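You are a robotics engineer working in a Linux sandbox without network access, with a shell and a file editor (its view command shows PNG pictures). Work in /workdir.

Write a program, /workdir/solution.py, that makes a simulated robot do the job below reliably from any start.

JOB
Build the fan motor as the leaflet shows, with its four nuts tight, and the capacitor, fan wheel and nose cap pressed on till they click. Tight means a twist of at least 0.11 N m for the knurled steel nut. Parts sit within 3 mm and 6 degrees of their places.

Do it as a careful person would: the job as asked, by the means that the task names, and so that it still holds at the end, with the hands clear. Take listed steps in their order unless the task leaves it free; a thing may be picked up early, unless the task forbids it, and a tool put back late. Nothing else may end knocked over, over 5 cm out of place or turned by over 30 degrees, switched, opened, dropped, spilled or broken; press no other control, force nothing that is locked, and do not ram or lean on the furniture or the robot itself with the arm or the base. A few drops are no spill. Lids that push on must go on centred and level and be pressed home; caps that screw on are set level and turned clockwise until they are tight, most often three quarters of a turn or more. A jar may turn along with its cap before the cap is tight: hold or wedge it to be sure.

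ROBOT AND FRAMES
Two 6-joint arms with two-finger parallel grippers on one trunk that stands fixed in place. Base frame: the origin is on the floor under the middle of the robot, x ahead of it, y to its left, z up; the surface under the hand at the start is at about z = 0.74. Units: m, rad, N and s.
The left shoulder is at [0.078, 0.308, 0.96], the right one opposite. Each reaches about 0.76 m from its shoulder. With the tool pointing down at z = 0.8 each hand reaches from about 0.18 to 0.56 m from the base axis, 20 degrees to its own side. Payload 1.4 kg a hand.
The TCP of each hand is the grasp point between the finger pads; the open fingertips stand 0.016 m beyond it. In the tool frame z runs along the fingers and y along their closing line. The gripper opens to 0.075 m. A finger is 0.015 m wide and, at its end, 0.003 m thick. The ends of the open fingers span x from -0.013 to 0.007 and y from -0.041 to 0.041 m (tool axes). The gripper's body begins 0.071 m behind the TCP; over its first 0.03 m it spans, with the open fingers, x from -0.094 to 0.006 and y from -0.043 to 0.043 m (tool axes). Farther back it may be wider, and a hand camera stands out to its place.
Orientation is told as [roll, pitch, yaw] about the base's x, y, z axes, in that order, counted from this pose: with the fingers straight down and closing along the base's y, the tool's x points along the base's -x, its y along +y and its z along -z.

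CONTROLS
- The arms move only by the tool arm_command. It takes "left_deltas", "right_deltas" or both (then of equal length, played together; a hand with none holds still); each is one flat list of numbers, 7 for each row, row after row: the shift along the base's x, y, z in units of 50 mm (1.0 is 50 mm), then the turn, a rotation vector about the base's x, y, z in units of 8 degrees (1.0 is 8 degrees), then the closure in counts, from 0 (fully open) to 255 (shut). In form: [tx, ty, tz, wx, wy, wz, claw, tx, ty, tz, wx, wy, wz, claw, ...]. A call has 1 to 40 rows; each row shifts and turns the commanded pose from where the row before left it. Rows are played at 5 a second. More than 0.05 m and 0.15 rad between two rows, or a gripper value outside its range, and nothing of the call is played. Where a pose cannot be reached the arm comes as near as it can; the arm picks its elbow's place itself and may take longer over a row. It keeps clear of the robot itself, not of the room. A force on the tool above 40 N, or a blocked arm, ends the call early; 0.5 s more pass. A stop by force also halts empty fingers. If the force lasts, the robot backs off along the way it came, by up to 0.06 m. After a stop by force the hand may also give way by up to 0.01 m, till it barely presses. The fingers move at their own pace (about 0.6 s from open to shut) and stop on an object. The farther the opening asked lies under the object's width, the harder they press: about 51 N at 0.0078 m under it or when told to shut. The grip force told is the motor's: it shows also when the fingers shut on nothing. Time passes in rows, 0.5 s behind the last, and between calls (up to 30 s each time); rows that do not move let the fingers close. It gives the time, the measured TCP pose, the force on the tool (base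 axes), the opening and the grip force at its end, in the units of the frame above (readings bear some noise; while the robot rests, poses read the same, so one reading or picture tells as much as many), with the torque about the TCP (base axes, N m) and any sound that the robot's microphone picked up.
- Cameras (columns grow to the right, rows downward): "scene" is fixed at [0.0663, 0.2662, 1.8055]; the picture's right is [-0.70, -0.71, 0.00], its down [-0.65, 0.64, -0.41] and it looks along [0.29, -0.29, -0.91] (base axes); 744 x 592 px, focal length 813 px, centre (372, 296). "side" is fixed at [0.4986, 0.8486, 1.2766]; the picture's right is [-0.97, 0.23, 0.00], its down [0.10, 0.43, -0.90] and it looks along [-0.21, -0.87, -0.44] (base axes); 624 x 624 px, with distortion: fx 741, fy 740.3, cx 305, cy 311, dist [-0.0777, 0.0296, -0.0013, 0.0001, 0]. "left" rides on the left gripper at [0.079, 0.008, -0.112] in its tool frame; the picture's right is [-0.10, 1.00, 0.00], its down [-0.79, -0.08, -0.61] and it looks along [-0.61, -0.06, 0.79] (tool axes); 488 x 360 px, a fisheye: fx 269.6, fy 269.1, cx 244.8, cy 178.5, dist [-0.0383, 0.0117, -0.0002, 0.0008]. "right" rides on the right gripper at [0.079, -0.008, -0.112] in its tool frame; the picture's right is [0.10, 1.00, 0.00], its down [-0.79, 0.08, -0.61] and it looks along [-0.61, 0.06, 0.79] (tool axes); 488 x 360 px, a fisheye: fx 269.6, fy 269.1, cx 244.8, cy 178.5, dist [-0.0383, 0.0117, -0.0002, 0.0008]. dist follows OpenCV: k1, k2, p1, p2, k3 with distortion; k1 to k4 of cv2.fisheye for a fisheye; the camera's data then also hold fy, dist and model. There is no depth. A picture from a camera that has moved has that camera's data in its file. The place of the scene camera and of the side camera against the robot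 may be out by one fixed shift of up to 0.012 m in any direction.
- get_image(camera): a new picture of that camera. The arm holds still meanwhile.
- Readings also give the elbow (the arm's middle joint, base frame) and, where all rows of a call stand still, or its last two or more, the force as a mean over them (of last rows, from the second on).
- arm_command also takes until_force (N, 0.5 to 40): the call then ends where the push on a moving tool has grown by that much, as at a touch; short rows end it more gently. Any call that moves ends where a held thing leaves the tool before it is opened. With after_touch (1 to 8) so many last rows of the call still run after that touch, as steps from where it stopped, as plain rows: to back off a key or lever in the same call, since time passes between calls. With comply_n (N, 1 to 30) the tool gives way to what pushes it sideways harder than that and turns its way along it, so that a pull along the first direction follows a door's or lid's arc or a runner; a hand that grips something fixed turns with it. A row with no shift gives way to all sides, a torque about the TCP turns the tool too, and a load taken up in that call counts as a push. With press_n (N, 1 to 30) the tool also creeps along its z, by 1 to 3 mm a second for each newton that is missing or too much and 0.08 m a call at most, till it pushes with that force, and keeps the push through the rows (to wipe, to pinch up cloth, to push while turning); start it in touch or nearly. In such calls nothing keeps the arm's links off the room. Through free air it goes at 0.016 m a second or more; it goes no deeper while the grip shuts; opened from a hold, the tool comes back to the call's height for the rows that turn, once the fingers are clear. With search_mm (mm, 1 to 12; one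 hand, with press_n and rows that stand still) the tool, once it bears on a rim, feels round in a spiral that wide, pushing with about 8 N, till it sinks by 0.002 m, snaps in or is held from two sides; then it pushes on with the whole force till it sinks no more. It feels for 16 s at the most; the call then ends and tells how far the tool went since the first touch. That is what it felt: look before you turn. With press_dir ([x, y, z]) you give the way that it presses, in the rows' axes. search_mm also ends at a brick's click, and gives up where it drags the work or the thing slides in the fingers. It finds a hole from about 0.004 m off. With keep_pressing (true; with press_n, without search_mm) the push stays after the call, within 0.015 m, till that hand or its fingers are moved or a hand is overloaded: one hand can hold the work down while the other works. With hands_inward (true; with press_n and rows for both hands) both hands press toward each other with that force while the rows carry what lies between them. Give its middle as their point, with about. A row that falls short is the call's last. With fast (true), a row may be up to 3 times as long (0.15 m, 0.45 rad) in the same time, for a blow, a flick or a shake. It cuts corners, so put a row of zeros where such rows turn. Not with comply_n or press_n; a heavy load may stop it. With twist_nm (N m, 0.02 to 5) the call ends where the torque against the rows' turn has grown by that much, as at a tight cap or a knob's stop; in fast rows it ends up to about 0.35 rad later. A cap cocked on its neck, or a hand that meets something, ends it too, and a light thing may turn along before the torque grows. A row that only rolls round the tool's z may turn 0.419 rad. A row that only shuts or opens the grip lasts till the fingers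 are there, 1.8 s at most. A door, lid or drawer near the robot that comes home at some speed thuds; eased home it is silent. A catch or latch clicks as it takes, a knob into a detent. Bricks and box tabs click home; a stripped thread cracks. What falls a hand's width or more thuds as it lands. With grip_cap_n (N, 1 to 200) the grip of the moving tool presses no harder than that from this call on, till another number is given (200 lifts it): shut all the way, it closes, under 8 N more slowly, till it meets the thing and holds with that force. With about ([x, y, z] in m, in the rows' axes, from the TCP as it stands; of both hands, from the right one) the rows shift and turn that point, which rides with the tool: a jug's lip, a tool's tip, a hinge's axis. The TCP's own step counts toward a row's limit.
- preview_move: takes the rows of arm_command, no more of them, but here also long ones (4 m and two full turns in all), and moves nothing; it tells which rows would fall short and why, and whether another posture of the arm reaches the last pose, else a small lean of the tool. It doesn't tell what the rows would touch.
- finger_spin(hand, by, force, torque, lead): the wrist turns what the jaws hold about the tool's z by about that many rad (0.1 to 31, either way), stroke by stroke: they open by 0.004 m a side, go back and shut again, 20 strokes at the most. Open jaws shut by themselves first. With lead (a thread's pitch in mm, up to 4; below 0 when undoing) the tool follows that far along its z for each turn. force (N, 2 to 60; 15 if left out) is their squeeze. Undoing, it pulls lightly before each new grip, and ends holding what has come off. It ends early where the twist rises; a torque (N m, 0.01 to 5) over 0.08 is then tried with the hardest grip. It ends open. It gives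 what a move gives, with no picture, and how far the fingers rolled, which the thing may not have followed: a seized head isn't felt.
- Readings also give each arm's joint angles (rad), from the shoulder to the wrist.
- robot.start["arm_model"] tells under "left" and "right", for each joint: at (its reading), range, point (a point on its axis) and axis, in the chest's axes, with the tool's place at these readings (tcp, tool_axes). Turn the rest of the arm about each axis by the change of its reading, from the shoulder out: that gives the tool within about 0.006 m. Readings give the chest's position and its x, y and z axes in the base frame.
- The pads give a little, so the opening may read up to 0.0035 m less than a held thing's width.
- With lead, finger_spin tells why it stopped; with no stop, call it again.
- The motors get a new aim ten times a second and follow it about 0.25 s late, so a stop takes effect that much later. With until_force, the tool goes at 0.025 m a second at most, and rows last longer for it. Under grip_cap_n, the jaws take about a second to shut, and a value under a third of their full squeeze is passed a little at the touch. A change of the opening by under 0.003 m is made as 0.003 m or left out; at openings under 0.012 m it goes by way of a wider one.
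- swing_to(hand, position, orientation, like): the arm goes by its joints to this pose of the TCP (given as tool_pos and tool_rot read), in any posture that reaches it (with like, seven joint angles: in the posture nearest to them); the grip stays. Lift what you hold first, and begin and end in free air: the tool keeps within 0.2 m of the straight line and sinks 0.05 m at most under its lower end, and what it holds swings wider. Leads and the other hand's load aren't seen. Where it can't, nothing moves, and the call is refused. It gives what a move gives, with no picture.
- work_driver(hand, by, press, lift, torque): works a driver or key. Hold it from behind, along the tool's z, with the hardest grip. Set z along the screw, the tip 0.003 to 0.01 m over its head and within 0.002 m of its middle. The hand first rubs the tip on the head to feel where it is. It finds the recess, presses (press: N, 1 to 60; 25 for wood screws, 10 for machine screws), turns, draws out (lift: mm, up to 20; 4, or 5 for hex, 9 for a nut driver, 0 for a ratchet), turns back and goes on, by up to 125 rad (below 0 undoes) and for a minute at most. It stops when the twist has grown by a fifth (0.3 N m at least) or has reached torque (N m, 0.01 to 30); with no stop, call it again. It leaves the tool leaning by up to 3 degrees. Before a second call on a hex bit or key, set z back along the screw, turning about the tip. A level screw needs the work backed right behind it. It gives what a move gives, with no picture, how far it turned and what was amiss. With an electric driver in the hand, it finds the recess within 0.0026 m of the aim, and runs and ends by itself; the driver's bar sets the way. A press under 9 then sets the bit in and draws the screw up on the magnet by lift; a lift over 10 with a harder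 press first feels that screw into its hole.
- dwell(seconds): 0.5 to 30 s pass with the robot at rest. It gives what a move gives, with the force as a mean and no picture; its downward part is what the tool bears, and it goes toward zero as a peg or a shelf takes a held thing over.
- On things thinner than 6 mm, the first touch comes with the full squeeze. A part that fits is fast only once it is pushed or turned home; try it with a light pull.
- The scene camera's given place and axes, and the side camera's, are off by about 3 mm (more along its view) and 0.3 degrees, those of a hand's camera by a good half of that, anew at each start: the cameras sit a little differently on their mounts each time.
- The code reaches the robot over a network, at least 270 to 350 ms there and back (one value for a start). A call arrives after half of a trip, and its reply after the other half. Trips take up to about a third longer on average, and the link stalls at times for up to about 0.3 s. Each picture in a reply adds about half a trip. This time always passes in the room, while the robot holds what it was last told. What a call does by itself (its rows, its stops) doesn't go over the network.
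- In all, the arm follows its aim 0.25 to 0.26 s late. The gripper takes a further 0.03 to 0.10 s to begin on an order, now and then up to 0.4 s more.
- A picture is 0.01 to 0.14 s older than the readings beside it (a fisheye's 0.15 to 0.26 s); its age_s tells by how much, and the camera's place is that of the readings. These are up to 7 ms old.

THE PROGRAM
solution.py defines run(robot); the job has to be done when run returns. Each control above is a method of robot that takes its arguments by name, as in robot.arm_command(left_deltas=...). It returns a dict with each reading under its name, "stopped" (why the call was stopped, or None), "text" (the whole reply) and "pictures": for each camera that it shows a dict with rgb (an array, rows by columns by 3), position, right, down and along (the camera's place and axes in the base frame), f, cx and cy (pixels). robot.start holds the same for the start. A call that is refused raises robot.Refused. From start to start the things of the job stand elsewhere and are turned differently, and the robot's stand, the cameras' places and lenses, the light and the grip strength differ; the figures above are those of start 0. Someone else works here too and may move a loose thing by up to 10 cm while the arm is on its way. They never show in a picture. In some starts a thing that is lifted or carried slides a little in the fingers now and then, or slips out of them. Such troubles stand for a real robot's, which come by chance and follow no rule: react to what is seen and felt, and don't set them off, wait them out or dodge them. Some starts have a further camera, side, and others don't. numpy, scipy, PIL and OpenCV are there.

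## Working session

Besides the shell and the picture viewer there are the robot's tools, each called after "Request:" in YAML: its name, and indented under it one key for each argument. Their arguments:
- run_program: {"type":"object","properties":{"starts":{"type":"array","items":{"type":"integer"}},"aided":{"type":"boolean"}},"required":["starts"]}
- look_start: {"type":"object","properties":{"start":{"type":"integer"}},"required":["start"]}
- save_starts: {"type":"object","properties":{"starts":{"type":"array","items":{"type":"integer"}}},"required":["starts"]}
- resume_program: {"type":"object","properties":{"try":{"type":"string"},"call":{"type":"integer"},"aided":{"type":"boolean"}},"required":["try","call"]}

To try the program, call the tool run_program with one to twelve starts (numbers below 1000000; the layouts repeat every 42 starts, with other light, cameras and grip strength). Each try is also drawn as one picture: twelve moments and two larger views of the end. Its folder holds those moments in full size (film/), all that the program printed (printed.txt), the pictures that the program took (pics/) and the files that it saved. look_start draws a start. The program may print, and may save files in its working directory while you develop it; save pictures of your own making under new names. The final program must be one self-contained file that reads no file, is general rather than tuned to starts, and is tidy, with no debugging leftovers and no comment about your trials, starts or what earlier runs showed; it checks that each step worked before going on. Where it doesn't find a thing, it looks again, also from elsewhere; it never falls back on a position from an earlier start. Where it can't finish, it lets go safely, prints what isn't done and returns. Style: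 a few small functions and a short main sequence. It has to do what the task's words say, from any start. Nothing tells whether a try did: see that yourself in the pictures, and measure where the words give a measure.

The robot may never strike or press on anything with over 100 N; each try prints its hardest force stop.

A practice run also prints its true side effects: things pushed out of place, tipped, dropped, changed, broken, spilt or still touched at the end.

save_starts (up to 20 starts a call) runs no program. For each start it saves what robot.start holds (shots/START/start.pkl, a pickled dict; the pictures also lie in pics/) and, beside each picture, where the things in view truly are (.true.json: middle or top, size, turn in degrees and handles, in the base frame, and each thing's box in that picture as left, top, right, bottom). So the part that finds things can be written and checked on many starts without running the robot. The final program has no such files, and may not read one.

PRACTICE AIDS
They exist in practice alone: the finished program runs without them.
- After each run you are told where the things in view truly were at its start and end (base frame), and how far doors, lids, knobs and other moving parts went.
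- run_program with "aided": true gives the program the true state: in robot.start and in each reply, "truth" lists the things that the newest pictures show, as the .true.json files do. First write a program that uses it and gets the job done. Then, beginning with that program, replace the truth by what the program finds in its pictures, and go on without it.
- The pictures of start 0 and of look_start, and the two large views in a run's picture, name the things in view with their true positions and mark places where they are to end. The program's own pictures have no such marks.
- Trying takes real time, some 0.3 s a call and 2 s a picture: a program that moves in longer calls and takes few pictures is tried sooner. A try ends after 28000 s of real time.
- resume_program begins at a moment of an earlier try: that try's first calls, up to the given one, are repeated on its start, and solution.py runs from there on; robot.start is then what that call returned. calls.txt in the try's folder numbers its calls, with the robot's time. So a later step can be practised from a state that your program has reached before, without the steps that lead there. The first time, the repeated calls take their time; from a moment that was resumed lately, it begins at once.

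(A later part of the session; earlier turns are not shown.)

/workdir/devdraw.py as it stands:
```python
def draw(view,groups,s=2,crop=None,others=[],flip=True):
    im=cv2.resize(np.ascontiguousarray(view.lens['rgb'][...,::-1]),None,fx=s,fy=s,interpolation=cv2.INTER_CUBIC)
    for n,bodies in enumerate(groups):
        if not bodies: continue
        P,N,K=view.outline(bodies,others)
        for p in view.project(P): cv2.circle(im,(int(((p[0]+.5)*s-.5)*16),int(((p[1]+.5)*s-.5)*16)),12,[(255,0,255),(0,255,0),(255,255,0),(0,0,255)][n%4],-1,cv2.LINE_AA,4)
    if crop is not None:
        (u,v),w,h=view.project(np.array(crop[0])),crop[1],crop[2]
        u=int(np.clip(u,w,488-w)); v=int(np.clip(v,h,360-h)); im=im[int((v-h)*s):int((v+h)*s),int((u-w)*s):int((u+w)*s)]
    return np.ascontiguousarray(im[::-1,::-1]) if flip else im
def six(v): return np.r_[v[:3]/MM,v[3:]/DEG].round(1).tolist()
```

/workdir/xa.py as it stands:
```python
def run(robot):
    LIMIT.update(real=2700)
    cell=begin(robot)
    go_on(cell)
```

Request:
run_program:
  starts: [0,1,2,3,4,8,9,12]

```text
start 0: the program ran to its end; ended at 1594 s after 699 calls; force stops 0; side effects: fan nut1 is still touched; picture: runs/032_start0/film.png
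truly, at the start (base frame, m): bronze bush middle [0.39, 0.113, 0.759], turned -14.0 degrees; oil felt ring middle [0.429, 0.13, 0.762], turned -90.0 degrees; wound motor core middle [0.461, 0.219, 0.769], turned -161.0 degrees; motor rotor middle [0.268, 0.05, 0.813], turned -2.0 degrees; red shaft collar middle [0.534, 0.065, 0.757], turned -142.0 degrees; black stud sleeve middle [0.376, 0.287, 0.76], turned 177.0 degrees; black stud sleeve middle [0.388, 0.188, 0.76], turned 121.0 degrees; black stud sleeve middle [0.528, 0.22, 0.76], turned -109.0 degrees; black stud sleeve middle [0.345, -0.114, 0.76], turned 4.0 degrees; bearing plate middle [0.499, -0.18, 0.769], turned -90.0 degrees; knurled steel nut middle [0.439, -0.163, 0.758], turned -180.0 degrees; knurled steel nut middle [0.338, -0.192, 0.758], turned -153.0 degrees; knurled steel nut middle [0.339, -0.277, 0.758], turned -167.0 degrees; knurled steel nut middle [0.345, -0.323, 0.758], turned 122.0 degrees; black run capacitor middle [0.262, -0.001, 0.758], turned -169.0 degrees; teal fan wheel middle [0.455, -0.332, 0.77], turned 81.0 degrees
truly, at the end (base frame, m): bronze bush middle [0.439, -0.01, 0.769], turned -46.0 degrees; oil felt ring middle [0.44, -0.01, 0.772], turned 89.0 degrees; wound motor core middle [0.439, -0.01, 0.796], turned 89.0 degrees; motor rotor middle [0.439, -0.009, 0.825], turned 14.0 degrees; red shaft collar middle [0.439, -0.009, 0.813], turned -172.0 degrees; black stud sleeve middle [0.419, 0.021, 0.814], turned 132.0 degrees; black stud sleeve middle [0.46, -0.039, 0.814], turned 108.0 degrees; black stud sleeve middle [0.418, -0.039, 0.814], turned -97.0 degrees; black stud sleeve middle [0.461, 0.02, 0.814], turned 18.0 degrees; bearing plate middle [0.44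, -0.009, 0.831], turned -91.0 degrees; knurled steel nut middle [0.439, -0.163, 0.758], turned -180.0 degrees; knurled steel nut middle [0.461, 0.02, 0.837], turned 55.0 degrees; knurled steel nut middle [0.46, -0.04, 0.834], turned -164.0 degrees; knurled steel nut middle [0.419, 0.02, 0.834], turned 95.0 degrees; black run capacitor middle [0.439, -0.078, 0.78], turned 89.0 degrees; teal fan wheel middle [0.456, -0.333, 0.77], turned 81.0 degrees
FAILED 13nut RuntimeError('out of real time')

start 1: the program ran to its end; ended at 418 s after 181 calls; force stops 0; side effects: fan stator is still touched; picture: runs/032_start1/film.png
truly, at the start (base frame, m): bronze bush middle [0.495, -0.03, 0.759], turned 127.0 degrees; oil felt ring middle [0.379, 0.03, 0.762], turned -90.0 degrees; wound motor core middle [0.424, 0.113, 0.769], turned -105.0 degrees; motor rotor middle [0.28, -0.075, 0.813], turned -10.0 degrees; red shaft collar middle [0.307, -0.02, 0.757], turned -138.0 degrees; black stud sleeve middle [0.205, 0.277, 0.76], turned -148.0 degrees; black stud sleeve middle [0.263, 0.054, 0.76], turned -124.0 degrees; black stud sleeve middle [0.314, 0.081, 0.76], turned 70.0 degrees; black stud sleeve middle [0.486, 0.131, 0.76], turned 77.0 degrees; bearing plate middle [0.449, -0.28, 0.769], turned -90.0 degrees; knurled steel nut middle [0.217, -0.231, 0.758], turned 123.0 degrees; knurled steel nut middle [0.184, -0.344, 0.747], turned 32.0 degrees; knurled steel nut middle [0.238, -0.434, 0.758], turned -88.0 degrees; knurled steel nut middle [0.239, -0.406, 0.758], turned -90.0 degrees; black run capacitor middle [0.387, -0.28, 0.758], turned 6.0 degrees; teal fan wheel middle [0.374, -0.459, 0.766], turned -80.0 degrees
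truly, at the end (base frame, m): bronze bush middle [0.389, -0.11, 0.769], turned 143.0 degrees; oil felt ring middle [0.389, -0.11, 0.772], turned -103.0 degrees; wound motor core middle [0.389, -0.109, 0.838], turned -89.0 degrees; motor rotor middle [0.28, -0.075, 0.813], turned -10.0 degrees; red shaft collar middle [0.307, -0.02, 0.757], turned -138.0 degrees; black stud sleeve middle [0.205, 0.277, 0.76], turned -148.0 degrees; black stud sleeve middle [0.263, 0.054, 0.76], turned -125.0 degrees; black stud sleeve middle [0.314, 0.081, 0.76], turned 70.0 degrees; black stud sleeve middle [0.486, 0.131, 0.76], turned 77.0 degrees; bearing plate middle [0.449, -0.28, 0.769], turned -90.0 degrees; knurled steel nut middle [0.217, -0.231, 0.758], turned 123.0 degrees; knurled steel nut middle [0.184, -0.344, 0.747], turned 32.0 degrees; knurled steel nut middle [0.238, -0.434, 0.758], turned -88.0 degrees; knurled steel nut middle [0.239, -0.406, 0.758], turned -90.0 degrees; black run capacitor middle [0.39, -0.178, 0.78], turned 90.0 degrees; teal fan wheel middle [0.374, -0.459, 0.766], turned -80.0 degrees
trying again: the core is not where it was
trying again: the arm does not get there
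FAILED 03core RuntimeError('too many troubles')

start 2: the program ran to its end; ended at 1572 s after 772 calls; force stops 0; side effects: none; picture: runs/032_start2/film.png
truly, at the start (base frame, m): bronze bush middle [0.441, 0.049, 0.759], turned -19.0 degrees; oil felt ring middle [0.479, 0.08, 0.762], turned -90.0 degrees; wound motor core middle [0.512, 0.166, 0.769], turned -4.0 degrees; motor rotor middle [0.401, 0.157, 0.813], turned 2.0 degrees; red shaft collar middle [0.594, -0.074, 0.757], turned -117.0 degrees; black stud sleeve middle [0.481, 0.309, 0.76], turned -167.0 degrees; black stud sleeve middle [0.413, 0.206, 0.76], turned 37.0 degrees; black stud sleeve middle [0.372, -0.074, 0.76], turned 51.0 degrees; black stud sleeve middle [0.398, 0.112, 0.76], turned -173.0 degrees; bearing plate middle [0.549, -0.23, 0.769], turned -90.0 degrees; knurled steel nut middle [0.48, -0.204, 0.758], turned -148.0 degrees; knurled steel nut middle [0.31, -0.236, 0.758], turned -32.0 degrees; knurled steel nut middle [0.393, -0.311, 0.758], turned -52.0 degrees; knurled steel nut middle [0.399, -0.465, 0.758], turned 58.0 degrees; black run capacitor middle [0.297, -0.051, 0.758], turned -176.0 degrees; teal fan wheel middle [0.501, -0.434, 0.766], turned 91.0 degrees
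truly, at the end (base frame, m): bronze bush middle [0.489, -0.06, 0.769], turned -19.0 degrees; oil felt ring middle [0.49, -0.06, 0.772], turned -137.0 degrees; wound motor core middle [0.489, -0.059, 0.796], turned -90.0 degrees; motor rotor middle [0.489, -0.06, 0.825], turned -29.0 degrees; red shaft collar middle [0.489, -0.06, 0.813], turned -90.0 degrees; black stud sleeve middle [0.51, -0.03, 0.814], turned 117.0 degrees; black stud sleeve middle [0.468, -0.089, 0.814], turned 51.0 degrees; black stud sleeve middle [0.51, -0.09, 0.814], turned -24.0 degrees; black stud sleeve middle [0.469, -0.03, 0.814], turned 171.0 degrees; bearing plate middle [0.489, -0.06, 0.831], turned -91.0 degrees; knurled steel nut middle [0.469, -0.03, 0.834], turned -37.0 degrees; knurled steel nut middle [0.311, -0.236, 0.758], turned -32.0 degrees; knurled steel nut middle [0.51, -0.09, 0.834], turned -120.0 degrees; knurled steel nut middle [0.4, -0.465, 0.758], turned 58.0 degrees; black run capacitor middle [0.489, -0.128, 0.78], turned 90.0 degrees; teal fan wheel middle [0.502, -0.435, 0.765], turned 90.0 degrees
trying again: the left arm stopped in row 1 (left hand): the held thing left the tool; the commanded pose is now the measured one
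FAILED 12nut RuntimeError('out of real time')

start 3: the program ran to its end; ended at 1563 s after 766 calls; force stops 0; side effects: fan nut1 is still touched; picture: runs/032_start3/film.png
truly, at the start (base frame, m): bronze bush middle [0.633, 0.025, 0.759], turned 67.0 degrees; oil felt ring middle [0.529, 0.13, 0.762], turned -90.0 degrees; wound motor core middle [0.591, 0.264, 0.769], turned -112.0 degrees; motor rotor middle [0.509, 0.203, 0.813], turned -118.0 degrees; red shaft collar middle [0.556, 0.07, 0.757], turned -30.0 degrees; black stud sleeve middle [0.386, 0.374, 0.76], turned -173.0 degrees; black stud sleeve middle [0.441, 0.222, 0.76], turned -13.0 degrees; black stud sleeve middle [0.388, 0.059, 0.76], turned 111.0 degrees; black stud sleeve middle [0.418, -0.007, 0.76], turned 113.0 degrees; bearing plate middle [0.599, -0.18, 0.769], turned -90.0 degrees; knurled steel nut middle [0.357, 0.01, 0.758], turned 99.0 degrees; knurled steel nut middle [0.489, -0.231, 0.758], turned -116.0 degrees; knurled steel nut middle [0.415, -0.34, 0.758], turned 95.0 degrees; knurled steel nut middle [0.484, -0.439, 0.747], turned -90.0 degrees; black run capacitor middle [0.424, -0.17, 0.758], turned 7.0 degrees; teal fan wheel middle [0.549, -0.327, 0.77], turned -90.0 degrees
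truly, at the end (base frame, m): bronze bush middle [0.54, -0.01, 0.769], turned 22.0 degrees; oil felt ring middle [0.539, -0.01, 0.772], turned -137.0 degrees; wound motor core middle [0.54, -0.009, 0.796], turned 90.0 degrees; motor rotor middle [0.54, -0.01, 0.825], turned -148.0 degrees; red shaft collar middle [0.54, -0.01, 0.813], turned -11.0 degrees; black stud sleeve middle [0.519, -0.039, 0.814], turned 156.0 degrees; black stud sleeve middle [0.561, 0.021, 0.814], turned -59.0 degrees; black stud sleeve middle [0.561, -0.039, 0.814], turned 154.0 degrees; black stud sleeve middle [0.519, 0.02, 0.814], turned 111.0 degrees; bearing plate middle [0.54, -0.009, 0.831], turned -90.0 degrees; knurled steel nut middle [0.561, -0.04, 0.834], turned 11.0 degrees; knurled steel nut middle [0.519, 0.02, 0.836], turned -5.0 degrees; knurled steel nut middle [0.415, -0.34, 0.758], turned 95.0 degrees; knurled steel nut middle [0.484, -0.439, 0.747], turned -90.0 degrees; black run capacitor middle [0.54, -0.078, 0.78], turned 90.0 degrees; teal fan wheel middle [0.549, -0.327, 0.77], turned -90.0 degrees
trying again: the sleeve is not where it was
FAILED 12nut RuntimeError('out of real time')

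start 4: the program ran to its end; ended at 1527 s after 691 calls; force stops 0; side effects: fan nut0 is still touched; picture: runs/032_start4/film.png
truly, at the start (base frame, m): bronze bush middle [0.469, 0.039, 0.759], turned 84.0 degrees; oil felt ring middle [0.479, 0.08, 0.762], turned -90.0 degrees; wound motor core middle [0.56, 0.209, 0.769], turned 63.0 degrees; motor rotor middle [0.335, -0.047, 0.813], turned 97.0 degrees; red shaft collar middle [0.529, 0.085, 0.757], turned 110.0 degrees; black stud sleeve middle [0.378, 0.235, 0.76], turned 44.0 degrees; black stud sleeve middle [0.405, 0.159, 0.76], turned 28.0 degrees; black stud sleeve middle [0.413, 0.118, 0.76], turned -152.0 degrees; black stud sleeve middle [0.356, -0.133, 0.76], turned 89.0 degrees; bearing plate middle [0.549, -0.23, 0.769], turned -90.0 degrees; knurled steel nut middle [0.295, -0.188, 0.758], turned -33.0 degrees; knurled steel nut middle [0.303, -0.319, 0.758], turned 39.0 degrees; knurled steel nut middle [0.563, -0.349, 0.758], turned 35.0 degrees; knurled steel nut middle [0.427, -0.445, 0.758], turned 173.0 degrees; black run capacitor middle [0.449, -0.215, 0.769], turned -90.0 degrees; teal fan wheel middle [0.453, -0.354, 0.765], turned 91.0 degrees
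truly, at the end (base frame, m): bronze bush middle [0.489, -0.06, 0.769], turned 63.0 degrees; oil felt ring middle [0.488, -0.06, 0.772], turned -92.0 degrees; wound motor core middle [0.488, -0.06, 0.796], turned -90.0 degrees; motor rotor middle [0.488, -0.06, 0.825], turned 80.0 degrees; red shaft collar middle [0.488, -0.06, 0.813], turned 124.0 degrees; black stud sleeve middle [0.468, -0.089, 0.814], turned 32.0 degrees; black stud sleeve middle [0.469, -0.03, 0.814], turned 20.0 degrees; black stud sleeve middle [0.509, -0.089, 0.814], turned 123.0 degrees; black stud sleeve middle [0.51, -0.03, 0.814], turned 104.0 degrees; bearing plate middle [0.489, -0.059, 0.831], turned -90.0 degrees; knurled steel nut middle [0.468, -0.03, 0.835], turned -81.0 degrees; knurled steel nut middle [0.51, -0.09, 0.834], turned -17.0 degrees; knurled steel nut middle [0.563, -0.349, 0.758], turned 35.0 degrees; knurled steel nut middle [0.427, -0.445, 0.758], turned 173.0 degrees; black run capacitor middle [0.489, -0.128, 0.78], turned -90.0 degrees; teal fan wheel middle [0.451, -0.356, 0.765], turned 90.0 degrees
trying again: the arm does not get there
FAILED 12nut RuntimeError('out of real time')

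start 8: the program ran to its end; ended at 542 s after 238 calls; force stops 0; side effects: fan stator is still touched; picture: runs/032_start8/film.png
truly, at the start (base frame, m): bronze bush middle [0.4, 0.05, 0.759], turned -10.0 degrees; oil felt ring middle [0.479, 0.03, 0.762], turned -90.0 degrees; wound motor core middle [0.534, 0.14, 0.769], turned -90.0 degrees; motor rotor middle [0.357, -0.033, 0.813], turned -158.0 degrees; red shaft collar middle [0.579, -0.027, 0.757], turned -147.0 degrees; black stud sleeve middle [0.421, 0.236, 0.76], turned 81.0 degrees; black stud sleeve middle [0.46, 0.091, 0.76], turned -136.0 degrees; black stud sleeve middle [0.446, 0.165, 0.76], turned 61.0 degrees; black stud sleeve middle [0.547, 0.078, 0.76], turned -139.0 degrees; bearing plate middle [0.549, -0.28, 0.769], turned -90.0 degrees; knurled steel nut middle [0.298, -0.143, 0.758], turned -10.0 degrees; knurled steel nut middle [0.28, -0.462, 0.747], turned -168.0 degrees; knurled steel nut middle [0.368, -0.39, 0.758], turned -176.0 degrees; knurled steel nut middle [0.38, -0.514, 0.758], turned 4.0 degrees; black run capacitor middle [0.343, -0.272, 0.758], turned 59.0 degrees; teal fan wheel middle [0.497, -0.438, 0.77], turned 26.0 degrees
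truly, at the end (base frame, m): bronze bush middle [0.489, -0.111, 0.769], turned 5.0 degrees; oil felt ring middle [0.489, -0.111, 0.772], turned -90.0 degrees; wound motor core middle [0.493, -0.112, 0.844], turned -90.0 degrees; motor rotor middle [0.357, -0.033, 0.813], turned -158.0 degrees; red shaft collar middle [0.579, -0.027, 0.757], turned -147.0 degrees; black stud sleeve middle [0.421, 0.236, 0.76], turned 81.0 degrees; black stud sleeve middle [0.46, 0.091, 0.76], turned -136.0 degrees; black stud sleeve middle [0.446, 0.165, 0.76], turned 61.0 degrees; black stud sleeve middle [0.547, 0.078, 0.76], turned -139.0 degrees; bearing plate middle [0.549, -0.28, 0.769], turned -90.0 degrees; knurled steel nut middle [0.298, -0.143, 0.758], turned -10.0 degrees; knurled steel nut middle [0.28, -0.462, 0.747], turned -168.0 degrees; knurled steel nut middle [0.368, -0.39, 0.758], turned -176.0 degrees; knurled steel nut middle [0.381, -0.514, 0.758], turned 4.0 degrees; black run capacitor middle [0.49, -0.178, 0.78], turned 90.0 degrees; teal fan wheel middle [0.497, -0.439, 0.77], turned 26.0 degrees
trying again: the bronze bush is not where it was
trying again: the arm does not get there
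trying again: the arm does not get there
FAILED 03core RuntimeError('too many troubles')

start 9: the program ran to its end; ended at 423 s after 204 calls; force stops 0; side effects: fan stator is still touched; picture: runs/032_start9/film.png
truly, at the start (base frame, m): bronze bush middle [0.474, -0.094, 0.759], turned -76.0 degrees; oil felt ring middle [0.529, 0.08, 0.762], turned -90.0 degrees; wound motor core middle [0.584, 0.19, 0.769], turned -90.0 degrees; motor rotor middle [0.398, 0.013, 0.813], turned -6.0 degrees; red shaft collar middle [0.455, 0.105, 0.757], turned 81.0 degrees; black stud sleeve middle [0.427, 0.27, 0.76], turned 57.0 degrees; black stud sleeve middle [0.424, -0.121, 0.76], turned 7.0 degrees; black stud sleeve middle [0.395, -0.168, 0.76], turned -9.0 degrees; black stud sleeve middle [0.492, 0.122, 0.76], turned -62.0 degrees; bearing plate middle [0.599, -0.23, 0.769], turned -90.0 degrees; knurled steel nut middle [0.355, 0.04, 0.758], turned -65.0 degrees; knurled steel nut middle [0.531, -0.278, 0.758], turned -4.0 degrees; knurled steel nut middle [0.396, -0.447, 0.758], turned -179.0 degrees; knurled steel nut middle [0.441, -0.43, 0.758], turned -159.0 degrees; black run capacitor middle [0.517, -0.181, 0.758], turned -67.0 degrees; teal fan wheel middle [0.549, -0.378, 0.77], turned -90.0 degrees
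truly, at the end (base frame, m): bronze bush middle [0.538, -0.059, 0.769], turned -30.0 degrees; oil felt ring middle [0.538, -0.059, 0.772], turned -90.0 degrees; wound motor core middle [0.539, -0.055, 0.843], turned -90.0 degrees; motor rotor middle [0.398, 0.013, 0.813], turned -6.0 degrees; red shaft collar middle [0.455, 0.105, 0.757], turned 81.0 degrees; black stud sleeve middle [0.427, 0.27, 0.76], turned 57.0 degrees; black stud sleeve middle [0.424, -0.121, 0.76], turned 7.0 degrees; black stud sleeve middle [0.395, -0.168, 0.76], turned -9.0 degrees; black stud sleeve middle [0.492, 0.122, 0.76], turned -62.0 degrees; bearing plate middle [0.599, -0.23, 0.769], turned -90.0 degrees; knurled steel nut middle [0.355, 0.04, 0.758], turned -65.0 degrees; knurled steel nut middle [0.531, -0.278, 0.758], turned -4.0 degrees; knurled steel nut middle [0.396, -0.447, 0.758], turned -179.0 degrees; knurled steel nut middle [0.441, -0.43, 0.758], turned -159.0 degrees; black run capacitor middle [0.539, -0.127, 0.78], turned 90.0 degrees; teal fan wheel middle [0.549, -0.378, 0.77], turned -90.0 degrees
trying again: the arm does not get there
trying again: the arm does not get there
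FAILED 03core RuntimeError('too many troubles')

start 12: the program ran to its end; ended at 435 s after 203 calls; force stops 0; side effects: fan stator is still touched; picture: runs/032_start12/film.png
truly, at the start (base frame, m): bronze bush middle [0.641, 0.106, 0.759], turned -165.0 degrees; oil felt ring middle [0.529, 0.08, 0.762], turned -90.0 degrees; wound motor core middle [0.597, 0.219, 0.769], turned -112.0 degrees; motor rotor middle [0.418, 0.121, 0.813], turned 31.0 degrees; red shaft collar middle [0.628, 0.048, 0.757], turned 66.0 degrees; black stud sleeve middle [0.554, 0.301, 0.76], turned 28.0 degrees; black stud sleeve middle [0.382, 0.017, 0.76], turned 20.0 degrees; black stud sleeve middle [0.433, -0.038, 0.76], turned 35.0 degrees; black stud sleeve middle [0.419, 0.025, 0.76], turned 18.0 degrees; bearing plate middle [0.599, -0.23, 0.769], turned -90.0 degrees; knurled steel nut middle [0.35, -0.141, 0.758], turned 51.0 degrees; knurled steel nut middle [0.35, -0.284, 0.758], turned -62.0 degrees; knurled steel nut middle [0.374, -0.338, 0.758], turned 79.0 degrees; knurled steel nut middle [0.443, -0.451, 0.758], turned 141.0 degrees; black run capacitor middle [0.499, -0.215, 0.769], turned -90.0 degrees; teal fan wheel middle [0.554, -0.442, 0.764], turned 86.0 degrees
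truly, at the end (base frame, m): bronze bush middle [0.54, -0.061, 0.769], turned 150.0 degrees; oil felt ring middle [0.54, -0.061, 0.772], turned -136.0 degrees; wound motor core middle [0.539, -0.06, 0.84], turned -90.0 degrees; motor rotor middle [0.418, 0.121, 0.813], turned 31.0 degrees; red shaft collar middle [0.628, 0.048, 0.757], turned 66.0 degrees; black stud sleeve middle [0.554, 0.301, 0.76], turned 28.0 degrees; black stud sleeve middle [0.382, 0.017, 0.76], turned 20.0 degrees; black stud sleeve middle [0.433, -0.038, 0.76], turned 35.0 degrees; black stud sleeve middle [0.419, 0.025, 0.76], turned 18.0 degrees; bearing plate middle [0.599, -0.23, 0.769], turned -90.0 degrees; knurled steel nut middle [0.35, -0.141, 0.758], turned 51.0 degrees; knurled steel nut middle [0.35, -0.284, 0.758], turned -62.0 degrees; knurled steel nut middle [0.374, -0.338, 0.758], turned 79.0 degrees; knurled steel nut middle [0.443, -0.451, 0.758], turned 141.0 degrees; black run capacitor middle [0.54, -0.129, 0.78], turned -90.0 degrees; teal fan wheel middle [0.555, -0.442, 0.764], turned 86.0 degrees
trying again: the arm does not get there
trying again: the arm does not get there
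FAILED 03core RuntimeError('too many troubles')
```

```bash
cd /workdir && wc -l src/*.py devrun.py xa.py dev.py sm.sh && cat sm.sh
```

```text
   76 src/a_head.py
   82 src/b_shape.py
  138 src/c_vision.py
  146 src/d_parts.py
   46 src/e_chain.py
  122 src/e_find.py
  167 src/f_arm.py
  186 src/g_cell.py
  177 src/h_plan.py
  329 src/i_work.py
   87 devrun.py
    4 xa.py
   22 dev.py
    3 sm.sh
 1585 total
#!/bin/bash
# sm.sh run [from] [to] : overview
for d in $(ls -dv runs/$1_start*); do echo "#### $d"; sed -n "/===== ${2:-00}/,/===== ${3:-zz}/p" $d/log.txt | grep -E "^(=====|MOVE|TROUBLE|  HEARD|REFUSED|  again)" | sed -E 's/ q \[[^]]*\]//g; s/\.0([],])/\1/g' | cut -c1-${W:-170}; done
```

```bash
cd /workdir && cat src/i_work.py
```

```text
# ---------------------------------------------------------------- taking and setting down

def refit(cell, view, part, doubt):
    """Corrects the pose of a part; tells how well it fits the view."""
    fit = Fit([view], [part.body], doubt, part.middle, cell.bodies(but=part))
    log('  refit',part.kind.name,'q %.2f n %d'%(fit.quality,fit.count),six(fit.step))
    if fit.quality > 0.3:
        part.pose = fit.motion @ part.pose
    log_shot(cell,view,part,'%.2f'%fit.quality)
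    return fit.quality


def slack(arm, slide):
    """The doubt about a part that may have slid in the fingers by so many mm."""
    axes = np.kron(np.eye(2), arm.tool[:3, :3])
    own = np.diag(np.square([slide * MM, 0.2 * MM, slide * MM, 0.3 * DEG, 3 * slide * DEG, 0.3 * DEG]))
    return axes @ own @ axes.T + spread(0, slide, 0, 2 * slide)


def centred(kind, hold, move):
    """The pose in the hand into which the shutting fingers force a part."""
    _, height, axis = next(grip for grip in kind.grips if grip[0] == move.width)
    across = unit(hold[1, :3] * (1, 1, 0)) if axis is None else move.hold[1, :3]
    place = carry(hold, Z * height)
    return twist(np.r_[-Y * place[1], np.cross(hold[:3, :3] @ across, Y)], place) @ hold


def holds(arm):
    """Whether the part is still between the fingers."""
    return arm.part and arm.opening > min(width for width, _, _ in arm.part.kind.grips) - 4.5 * MM


def take(cell, part, move):
    """Shuts a hand on a part that rests or that the other hand holds out."""
    arm, kind, giver = move.arm, part.kind, cell.other(move.arm)
    top = carry(part.pose, kind.corners)[:, 2].max()
    doubt = spread(3, 3, 2, 3) if giver.part else spread(2, 0.2, 1.5 if kind in (CAPACITOR, FAN) else 0.2, 4)
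    grasp = part.pose @ inv(move.hold)
    cell.open_clear(arm, move.width + TO_TAKE)
    cell.travel(arm, raised(grasp, max(0.03, top + 0.03 - grasp[2, 3])))
    for height, share, least in (0.012, 1, 0.3), (0, 0.3, 0.2):
        if refit(cell, cell.look(arm), part, share * doubt) < least:
            raise Trouble("the %s is not where it was" % kind.name)
        arm.settle(raised(part.pose @ inv(move.hold), height), 1.2 * MM)
    hold = centred(kind, inv(arm.tool) @ part.pose, move)
    arm.grip(move.width - MM if kind is FELT else 0)
    log('  gap %.1f force %.1f'%(arm.opening*1000,arm.feel('grip_force')))
    if not -4.5 * MM < arm.opening - move.width < 3 * MM or arm.feel("grip_force") < 1.5:
        raise Trouble("the fingers missed the %s" % kind.name)
    arm.part, arm.hold, arm.clicked = part, hold, False
    if giver.part:
        giver.part = None
        giver.grip(giver.opening + TO_TAKE)
        giver.go(giver.tool @ BACK_OFF)
    view, part.pose = cell.look(arm), arm.tool @ hold
    refit(cell, view, part, slack(arm, 0.6))
    arm.hold = inv(arm.tool) @ part.pose
    log('  hold off plan',six(gap_between(arm.hold,move.hold)))


def pick(cell, part, move):
    """Takes a part up."""
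    arm, part.home = move.arm, part.pose
    take(cell, part, move)
    part.home, low = part.pose, arm.tool
    arm.go(raised(low, 0.014))
    if arm.tool[2, 3] < low[2, 3] + 0.003:
        raise Trouble("the %s does not come up" % part.kind.name)
    arm.go(raised(low, 0.035))
    watch(cell, arm)


def hand_over(cell, planner, move):
    """Holds the part out and takes it with the other hand. Gives that hand's move."""
    giver, part = move.arm, move.arm.part
    cell.travel(giver, holding(giver, move.goal))
    watch(cell, giver)
    beside = moved(inv(giver.hold), hand(giver.opening) + [(CAMERA, np.eye(4))])
    move = planner.to_seat(part.pose, arms=[cell.other(giver)], beside=beside)
    log_move(part,move)
    if move.arm is None:
        raise Trouble("the other hand cannot take the %s" % part.kind.name)
    take(cell, part, move)
    part.home = frame(planner.free_spots()[0]) @ frame(turn=rotvec(part.pose))
    return move


def watch(cell, arm):
    """Looks where the hand and the motor are, and whether the part has slid in the fingers."""
    part, view = arm.part, cell.look(arm)
    if not holds(arm):
        raise Trouble("the %s slipped from the fingers" % part.kind.name)
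    if size(arm.tool[:2, 3]) < 0.1:
        cell.find_motor(view)
    part.pose = arm.tool @ arm.hold
    firm, slid = (Fit([view], [part.body], slack(arm, slide), part.middle, cell.bodies(but=part), 100) for slide in (0.15, 2))
    log('  watch firm %.2f n %d'%(firm.quality,firm.count),six(firm.step),'slid %.2f'%slid.quality,six(slid.step))
    fit = slid if slid.quality > 1.3 * firm.quality + 0.05 else firm
    if fit.quality > 0.3:
        part.pose = fit.motion @ part.pose
        arm.hold = inv(arm.tool) @ part.pose
    log_shot(cell,view,part,'%.2f %.2f'%(firm.quality,slid.quality))


def holding(arm, pose, height=0.0):
    """The tool pose that holds the part so high above a pose."""
    return raised(pose @ inv(arm.hold), height)


def height_over(arm, pose):
    return (arm.tool @ arm.hold - pose)[2, 3]


def let_go(arm):
    """Opens the fingers a little and draws the hand up."""
    if holds(arm):
        arm.part.pose = arm.tool @ arm.hold
    arm.rest()
    arm.grip(arm.opening + TO_FREE + MM)
    arm.part = None
    arm.go(raised(arm.tool, 0.03))


def set_down(cell, arm, pose):
    """Sets the held part down in a free place."""
    cell.travel(arm, holding(arm, pose, 0.03))
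    watch(cell, arm)
    arm.settle(holding(arm, pose, 0.008), 2 * MM)
    arm.go(holding(arm, pose, -MM), speed=0.02)
    let_go(arm)


# ---------------------------------------------------------------- putting parts in

NUDGES = np.array([(0, 0), (0, 0), (0.9, 0), (-0.9, 0), (0, 0.8), (0, -0.8), (1.8, 0), (-1.8, 0)]) * MM


def rub(arm, goal):
    """Circles round a tool pose, so that the part finds its hole."""
    circle = np.arange(9) * np.pi / 4
    arm.go(*[frame((0.003 * np.cos(a), 0.003 * np.sin(a), 0)) @ goal for a in circle], goal)


def sink(arm, pose, height):
    """Lowers the held part to a height above a pose; tells whether it got there."""
    goal = holding(arm, pose, height)
    arm.go(goal, speed=0.015)
    log('  sink to %.1f'%(height*1000),six(gap_between(arm.tool@arm.hold,pose)),arm.feel('force'))
    if height_over(arm, pose) > height + 0.003:
        rub(arm, goal)
        log('  rubbed     ',six(gap_between(arm.tool@arm.hold,pose)),arm.feel('force'))
    lack = height_over(arm, pose) - height
    arm.learn(raised(goal, lack), 0.3)
    return lack < 0.003


def hover(cell, arm, seat, height, nudge):
    """Holds the part at a height over its seat, nudged along and across the line of sight. Gives the pose aimed at."""
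    for _ in range(2):
        watch(cell, arm)
        across = unit(arm.tool[:3, 1] * (1, 1, 0))
        pose = frame(nudge @ [np.cross(across, Z), across]) @ cell.motor @ seat
        arm.settle(holding(arm, pose, height), 0.8 * MM, 2)
    log('  hover',nudge*1000,six(gap_between(arm.tool@arm.hold,pose)))
    return pose


def press(arm, pose):
    """Pushes the held part down towards a pose; tells whether it clicks."""
    for depth in np.arange(0.002, 0.036, 0.002):
        if arm.clicked or arm.feel("force")[2] > (32 if arm.part.kind is FAN else 22) or height_over(arm, pose) < -0.006:
            break
        arm.go(holding(arm, pose, -depth))
        log('  press %.0f'%(depth*1000),six(gap_between(arm.tool@arm.hold,pose)),arm.feel('force'),arm.clicked)
    return arm.clicked


def lower(cell, arm, seat):
    """Lowers the held part into its seat in short steps. Where it catches, lifts it a little and tries again."""
    kind = arm.part.kind
    level = kind.depth
    for nudge in NUDGES:
        pose, sunk = hover(cell, arm, seat, level + 0.003, nudge), True
        height = min(level, height_over(arm, pose))
        while sunk and height > kind.drop:
            height = max(min(height + 0.001, height_over(arm, pose)) - 0.006, kind.drop)
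            sunk = sink(arm, pose, height)
        if kind.clicks and height_over(arm, pose) < 0.008 and press(arm, pose):
            return
        if sunk and not kind.clicks:
            watch(cell, arm)
            if height_over(arm, pose) < kind.drop + 0.004:
                return
        level = max(height_over(arm, pose) + 0.5 * MM, 0.006 * kind.clicks)
        arm.go(raised(arm.tool, 0.01))
    raise Trouble("the %s does not go in" % kind.name)


def start_nut(cell, arm, seat):
    """Sets the held nut on its stud and turns it into the thread."""
    for nudge in NUDGES:
        pose = hover(cell, arm, seat, NUT.depth + 0.002, nudge)
        arm.go(holding(arm, pose, MM), speed=0.015)
        log('  nut down',six(gap_between(arm.tool@arm.hold,pose)),arm.feel('force'))
        rub(arm, holding(arm, pose, MM))
        watch(cell, arm)
        miss = gap_between(arm.part.pose, cell.motor @ seat)
        log('  nut rubbed',six(miss),arm.feel('force'))
        if size(miss[:2]) < 1.5 * MM and miss[2] < NUT.depth - 0.3 * MM:
            return arm.go(*[holding(arm, pose @ frame(turn=-Z * turn), MM) for turn in (0.4, 0.8)])
        arm.go(raised(arm.tool, 0.01))
    raise Trouble("a nut does not go on its stud")


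def check_seat(cell, arm, part):
    """Makes sure that a part is in its seat; gives how far above it."""
    view, part.pose = cell.look(arm), cell.motor @ part.seat
    cell.find_motor(view)
    lift = 0.0025 * (part.kind is NUT)
    fit = Fit([view], [(part.kind.solids, raised(part.pose, lift))], spread(0.3, 2, 1, 1), part.middle, cell.bodies(but=part))
    log('  seated q %.2f n %d'%(fit.quality,fit.count),six(fit.step))
    log_shot(cell,view,part,'seat %.2f'%fit.quality,fit.motion@raised(part.pose,lift))
    return lift + fit.step[2]


def insert(cell, arm, goal):
    """Puts the held part into the motor."""
    part, kind = arm.part, arm.part.kind
    seat = raised(inv(cell.motor) @ goal, -kind.drop)
    cell.travel(arm, holding(arm, cell.motor @ seat, max(kind.depth + 0.012, 0.075 - seat[2, 3])))
    if height_over(arm, seat) > kind.depth + 0.02:
        watch(cell, arm)
        arm.go(holding(arm, cell.motor @ seat, kind.depth + 0.012), speed=0.04)
    (start_nut if kind is NUT else lower)(cell, arm, seat)
    part.seat = seat
    let_go(arm)
    check_seat(cell, arm, part)


def tighten(cell, nut):
    """Turns a nut down in strokes till it takes well over the torque that counts as tight."""
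    arm, arc = widest_arc(cell, nut)
    width, lift, idle = NUT.grips[0][0], 0.0045, []
    log('  arc',len(arc),tool_txt(arm,arc[0]),tool_txt(arm,arc[-1]))
    cell.open_clear(arm, width + TO_FREE + MM)
    cell.travel(arm, raised(arc[0], 0.03))
    cell.look(arm)
    arm.settle(raised(arc[0], 0.018), MM)
    for stroke in range(int(9 * ROUND / (len(arc) - 1))):
        if stroke % 3 == 0:
            lift = check_seat(cell, arm, nut)
            arm.settle(raised(arc[0], lift), MM, 2)
        tools = raised(arc, lift - MM)
        arm.grip(0)
        if arm.opening < width - 4.5 * MM:
            nut.seat = None
            raise Trouble("a nut came off its stud")
        arm.go(tools[1])
        twist_now = arm.feel("moment")[2]
        tight = lift < 1.5 * MM and len(idle) > 2 and twist_now > np.median(idle) + 0.14
        idle.append(twist_now)
        arm.go(*tools[2:3 if tight else None])
        log('  stroke',stroke,'lift %.2f'%(lift*1000),'Mz',twist_now,arm.feel('moment')[2],six(gap_between(arm.tool,tools[2 if tight else -1]))[:3],arm.feel('force'),'gap %.1f'%(arm.opening*1000),arm.reply.get('heard',''))
        if tight:
            return let_go(arm)
        arm.grip(width + TO_FREE + MM)
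        arm.go(*raised(arc[-2::-1], lift))
    raise Trouble("a nut does not get tight")


# ---------------------------------------------------------------- the job

def clear_hands(cell):
    """After a mishap: puts what a hand holds back where it came from, and frees the hands."""
    for arm in cell.arms:
        arm.rest()
        if holds(arm) and arm.part.seat is None:
            arm.go(raised(arm.tool, 0.02 + arm.part.kind.depth * (size(arm.tool[:2, 3]) < 0.07)), speed=0.03)
            set_down(cell, arm, arm.part.home)
        elif arm.part or arm.feel("grip_force") > 1.5:
            let_go(arm)


def advance(cell, kind, seat):
    """Moves a part of this kind into its seat, or to a place from which that is easier."""
    part = cell.find(kind)
    planner = Planner(cell, part, seat)
    move = planner.next_move()
    log_move(part,move)
    pick(cell, part, move)
    if move.way == "hand":
        move = hand_over(cell, planner, move)
    (insert if move.way == "seat" else set_down)(cell, move.arm, move.goal)


def install(cell, kind, seat):
    """Gets a part into its seat, by as many moves and tries as that takes."""
    troubled = False
    for _ in range(12):
        try:
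            if troubled:
                clear_hands(cell)
            troubled = False
            for part in cell.parts:
                if part.kind is kind and part.seat is not None and size((part.seat - seat)[:3, 3]) < MM:
                    return tighten(cell, part) if kind is NUT else None
            advance(cell, kind, seat)
        except Trouble as trouble:
            print("trying again:", trouble)
            log_trouble(cell,trouble)
            troubled = True
    raise Trouble("the %s could not be put in" % kind.name)


def run(robot):
    cell = Cell(robot)
    steps = [(kind, seat) for kind in STEPS for seat in kind.seats]
    try:
        cell.find_bench()
        while steps:
            install(cell, *steps[0])
            steps.pop(0)
    except Trouble as trouble:
        print("stopped:", trouble, "- not done:", ", ".join(kind.name for kind, _ in steps))
        with suppress(Trouble):
            clear_hands(cell)
    for arm in cell.arms:
        with suppress(Trouble):
            cell.park(arm)
```

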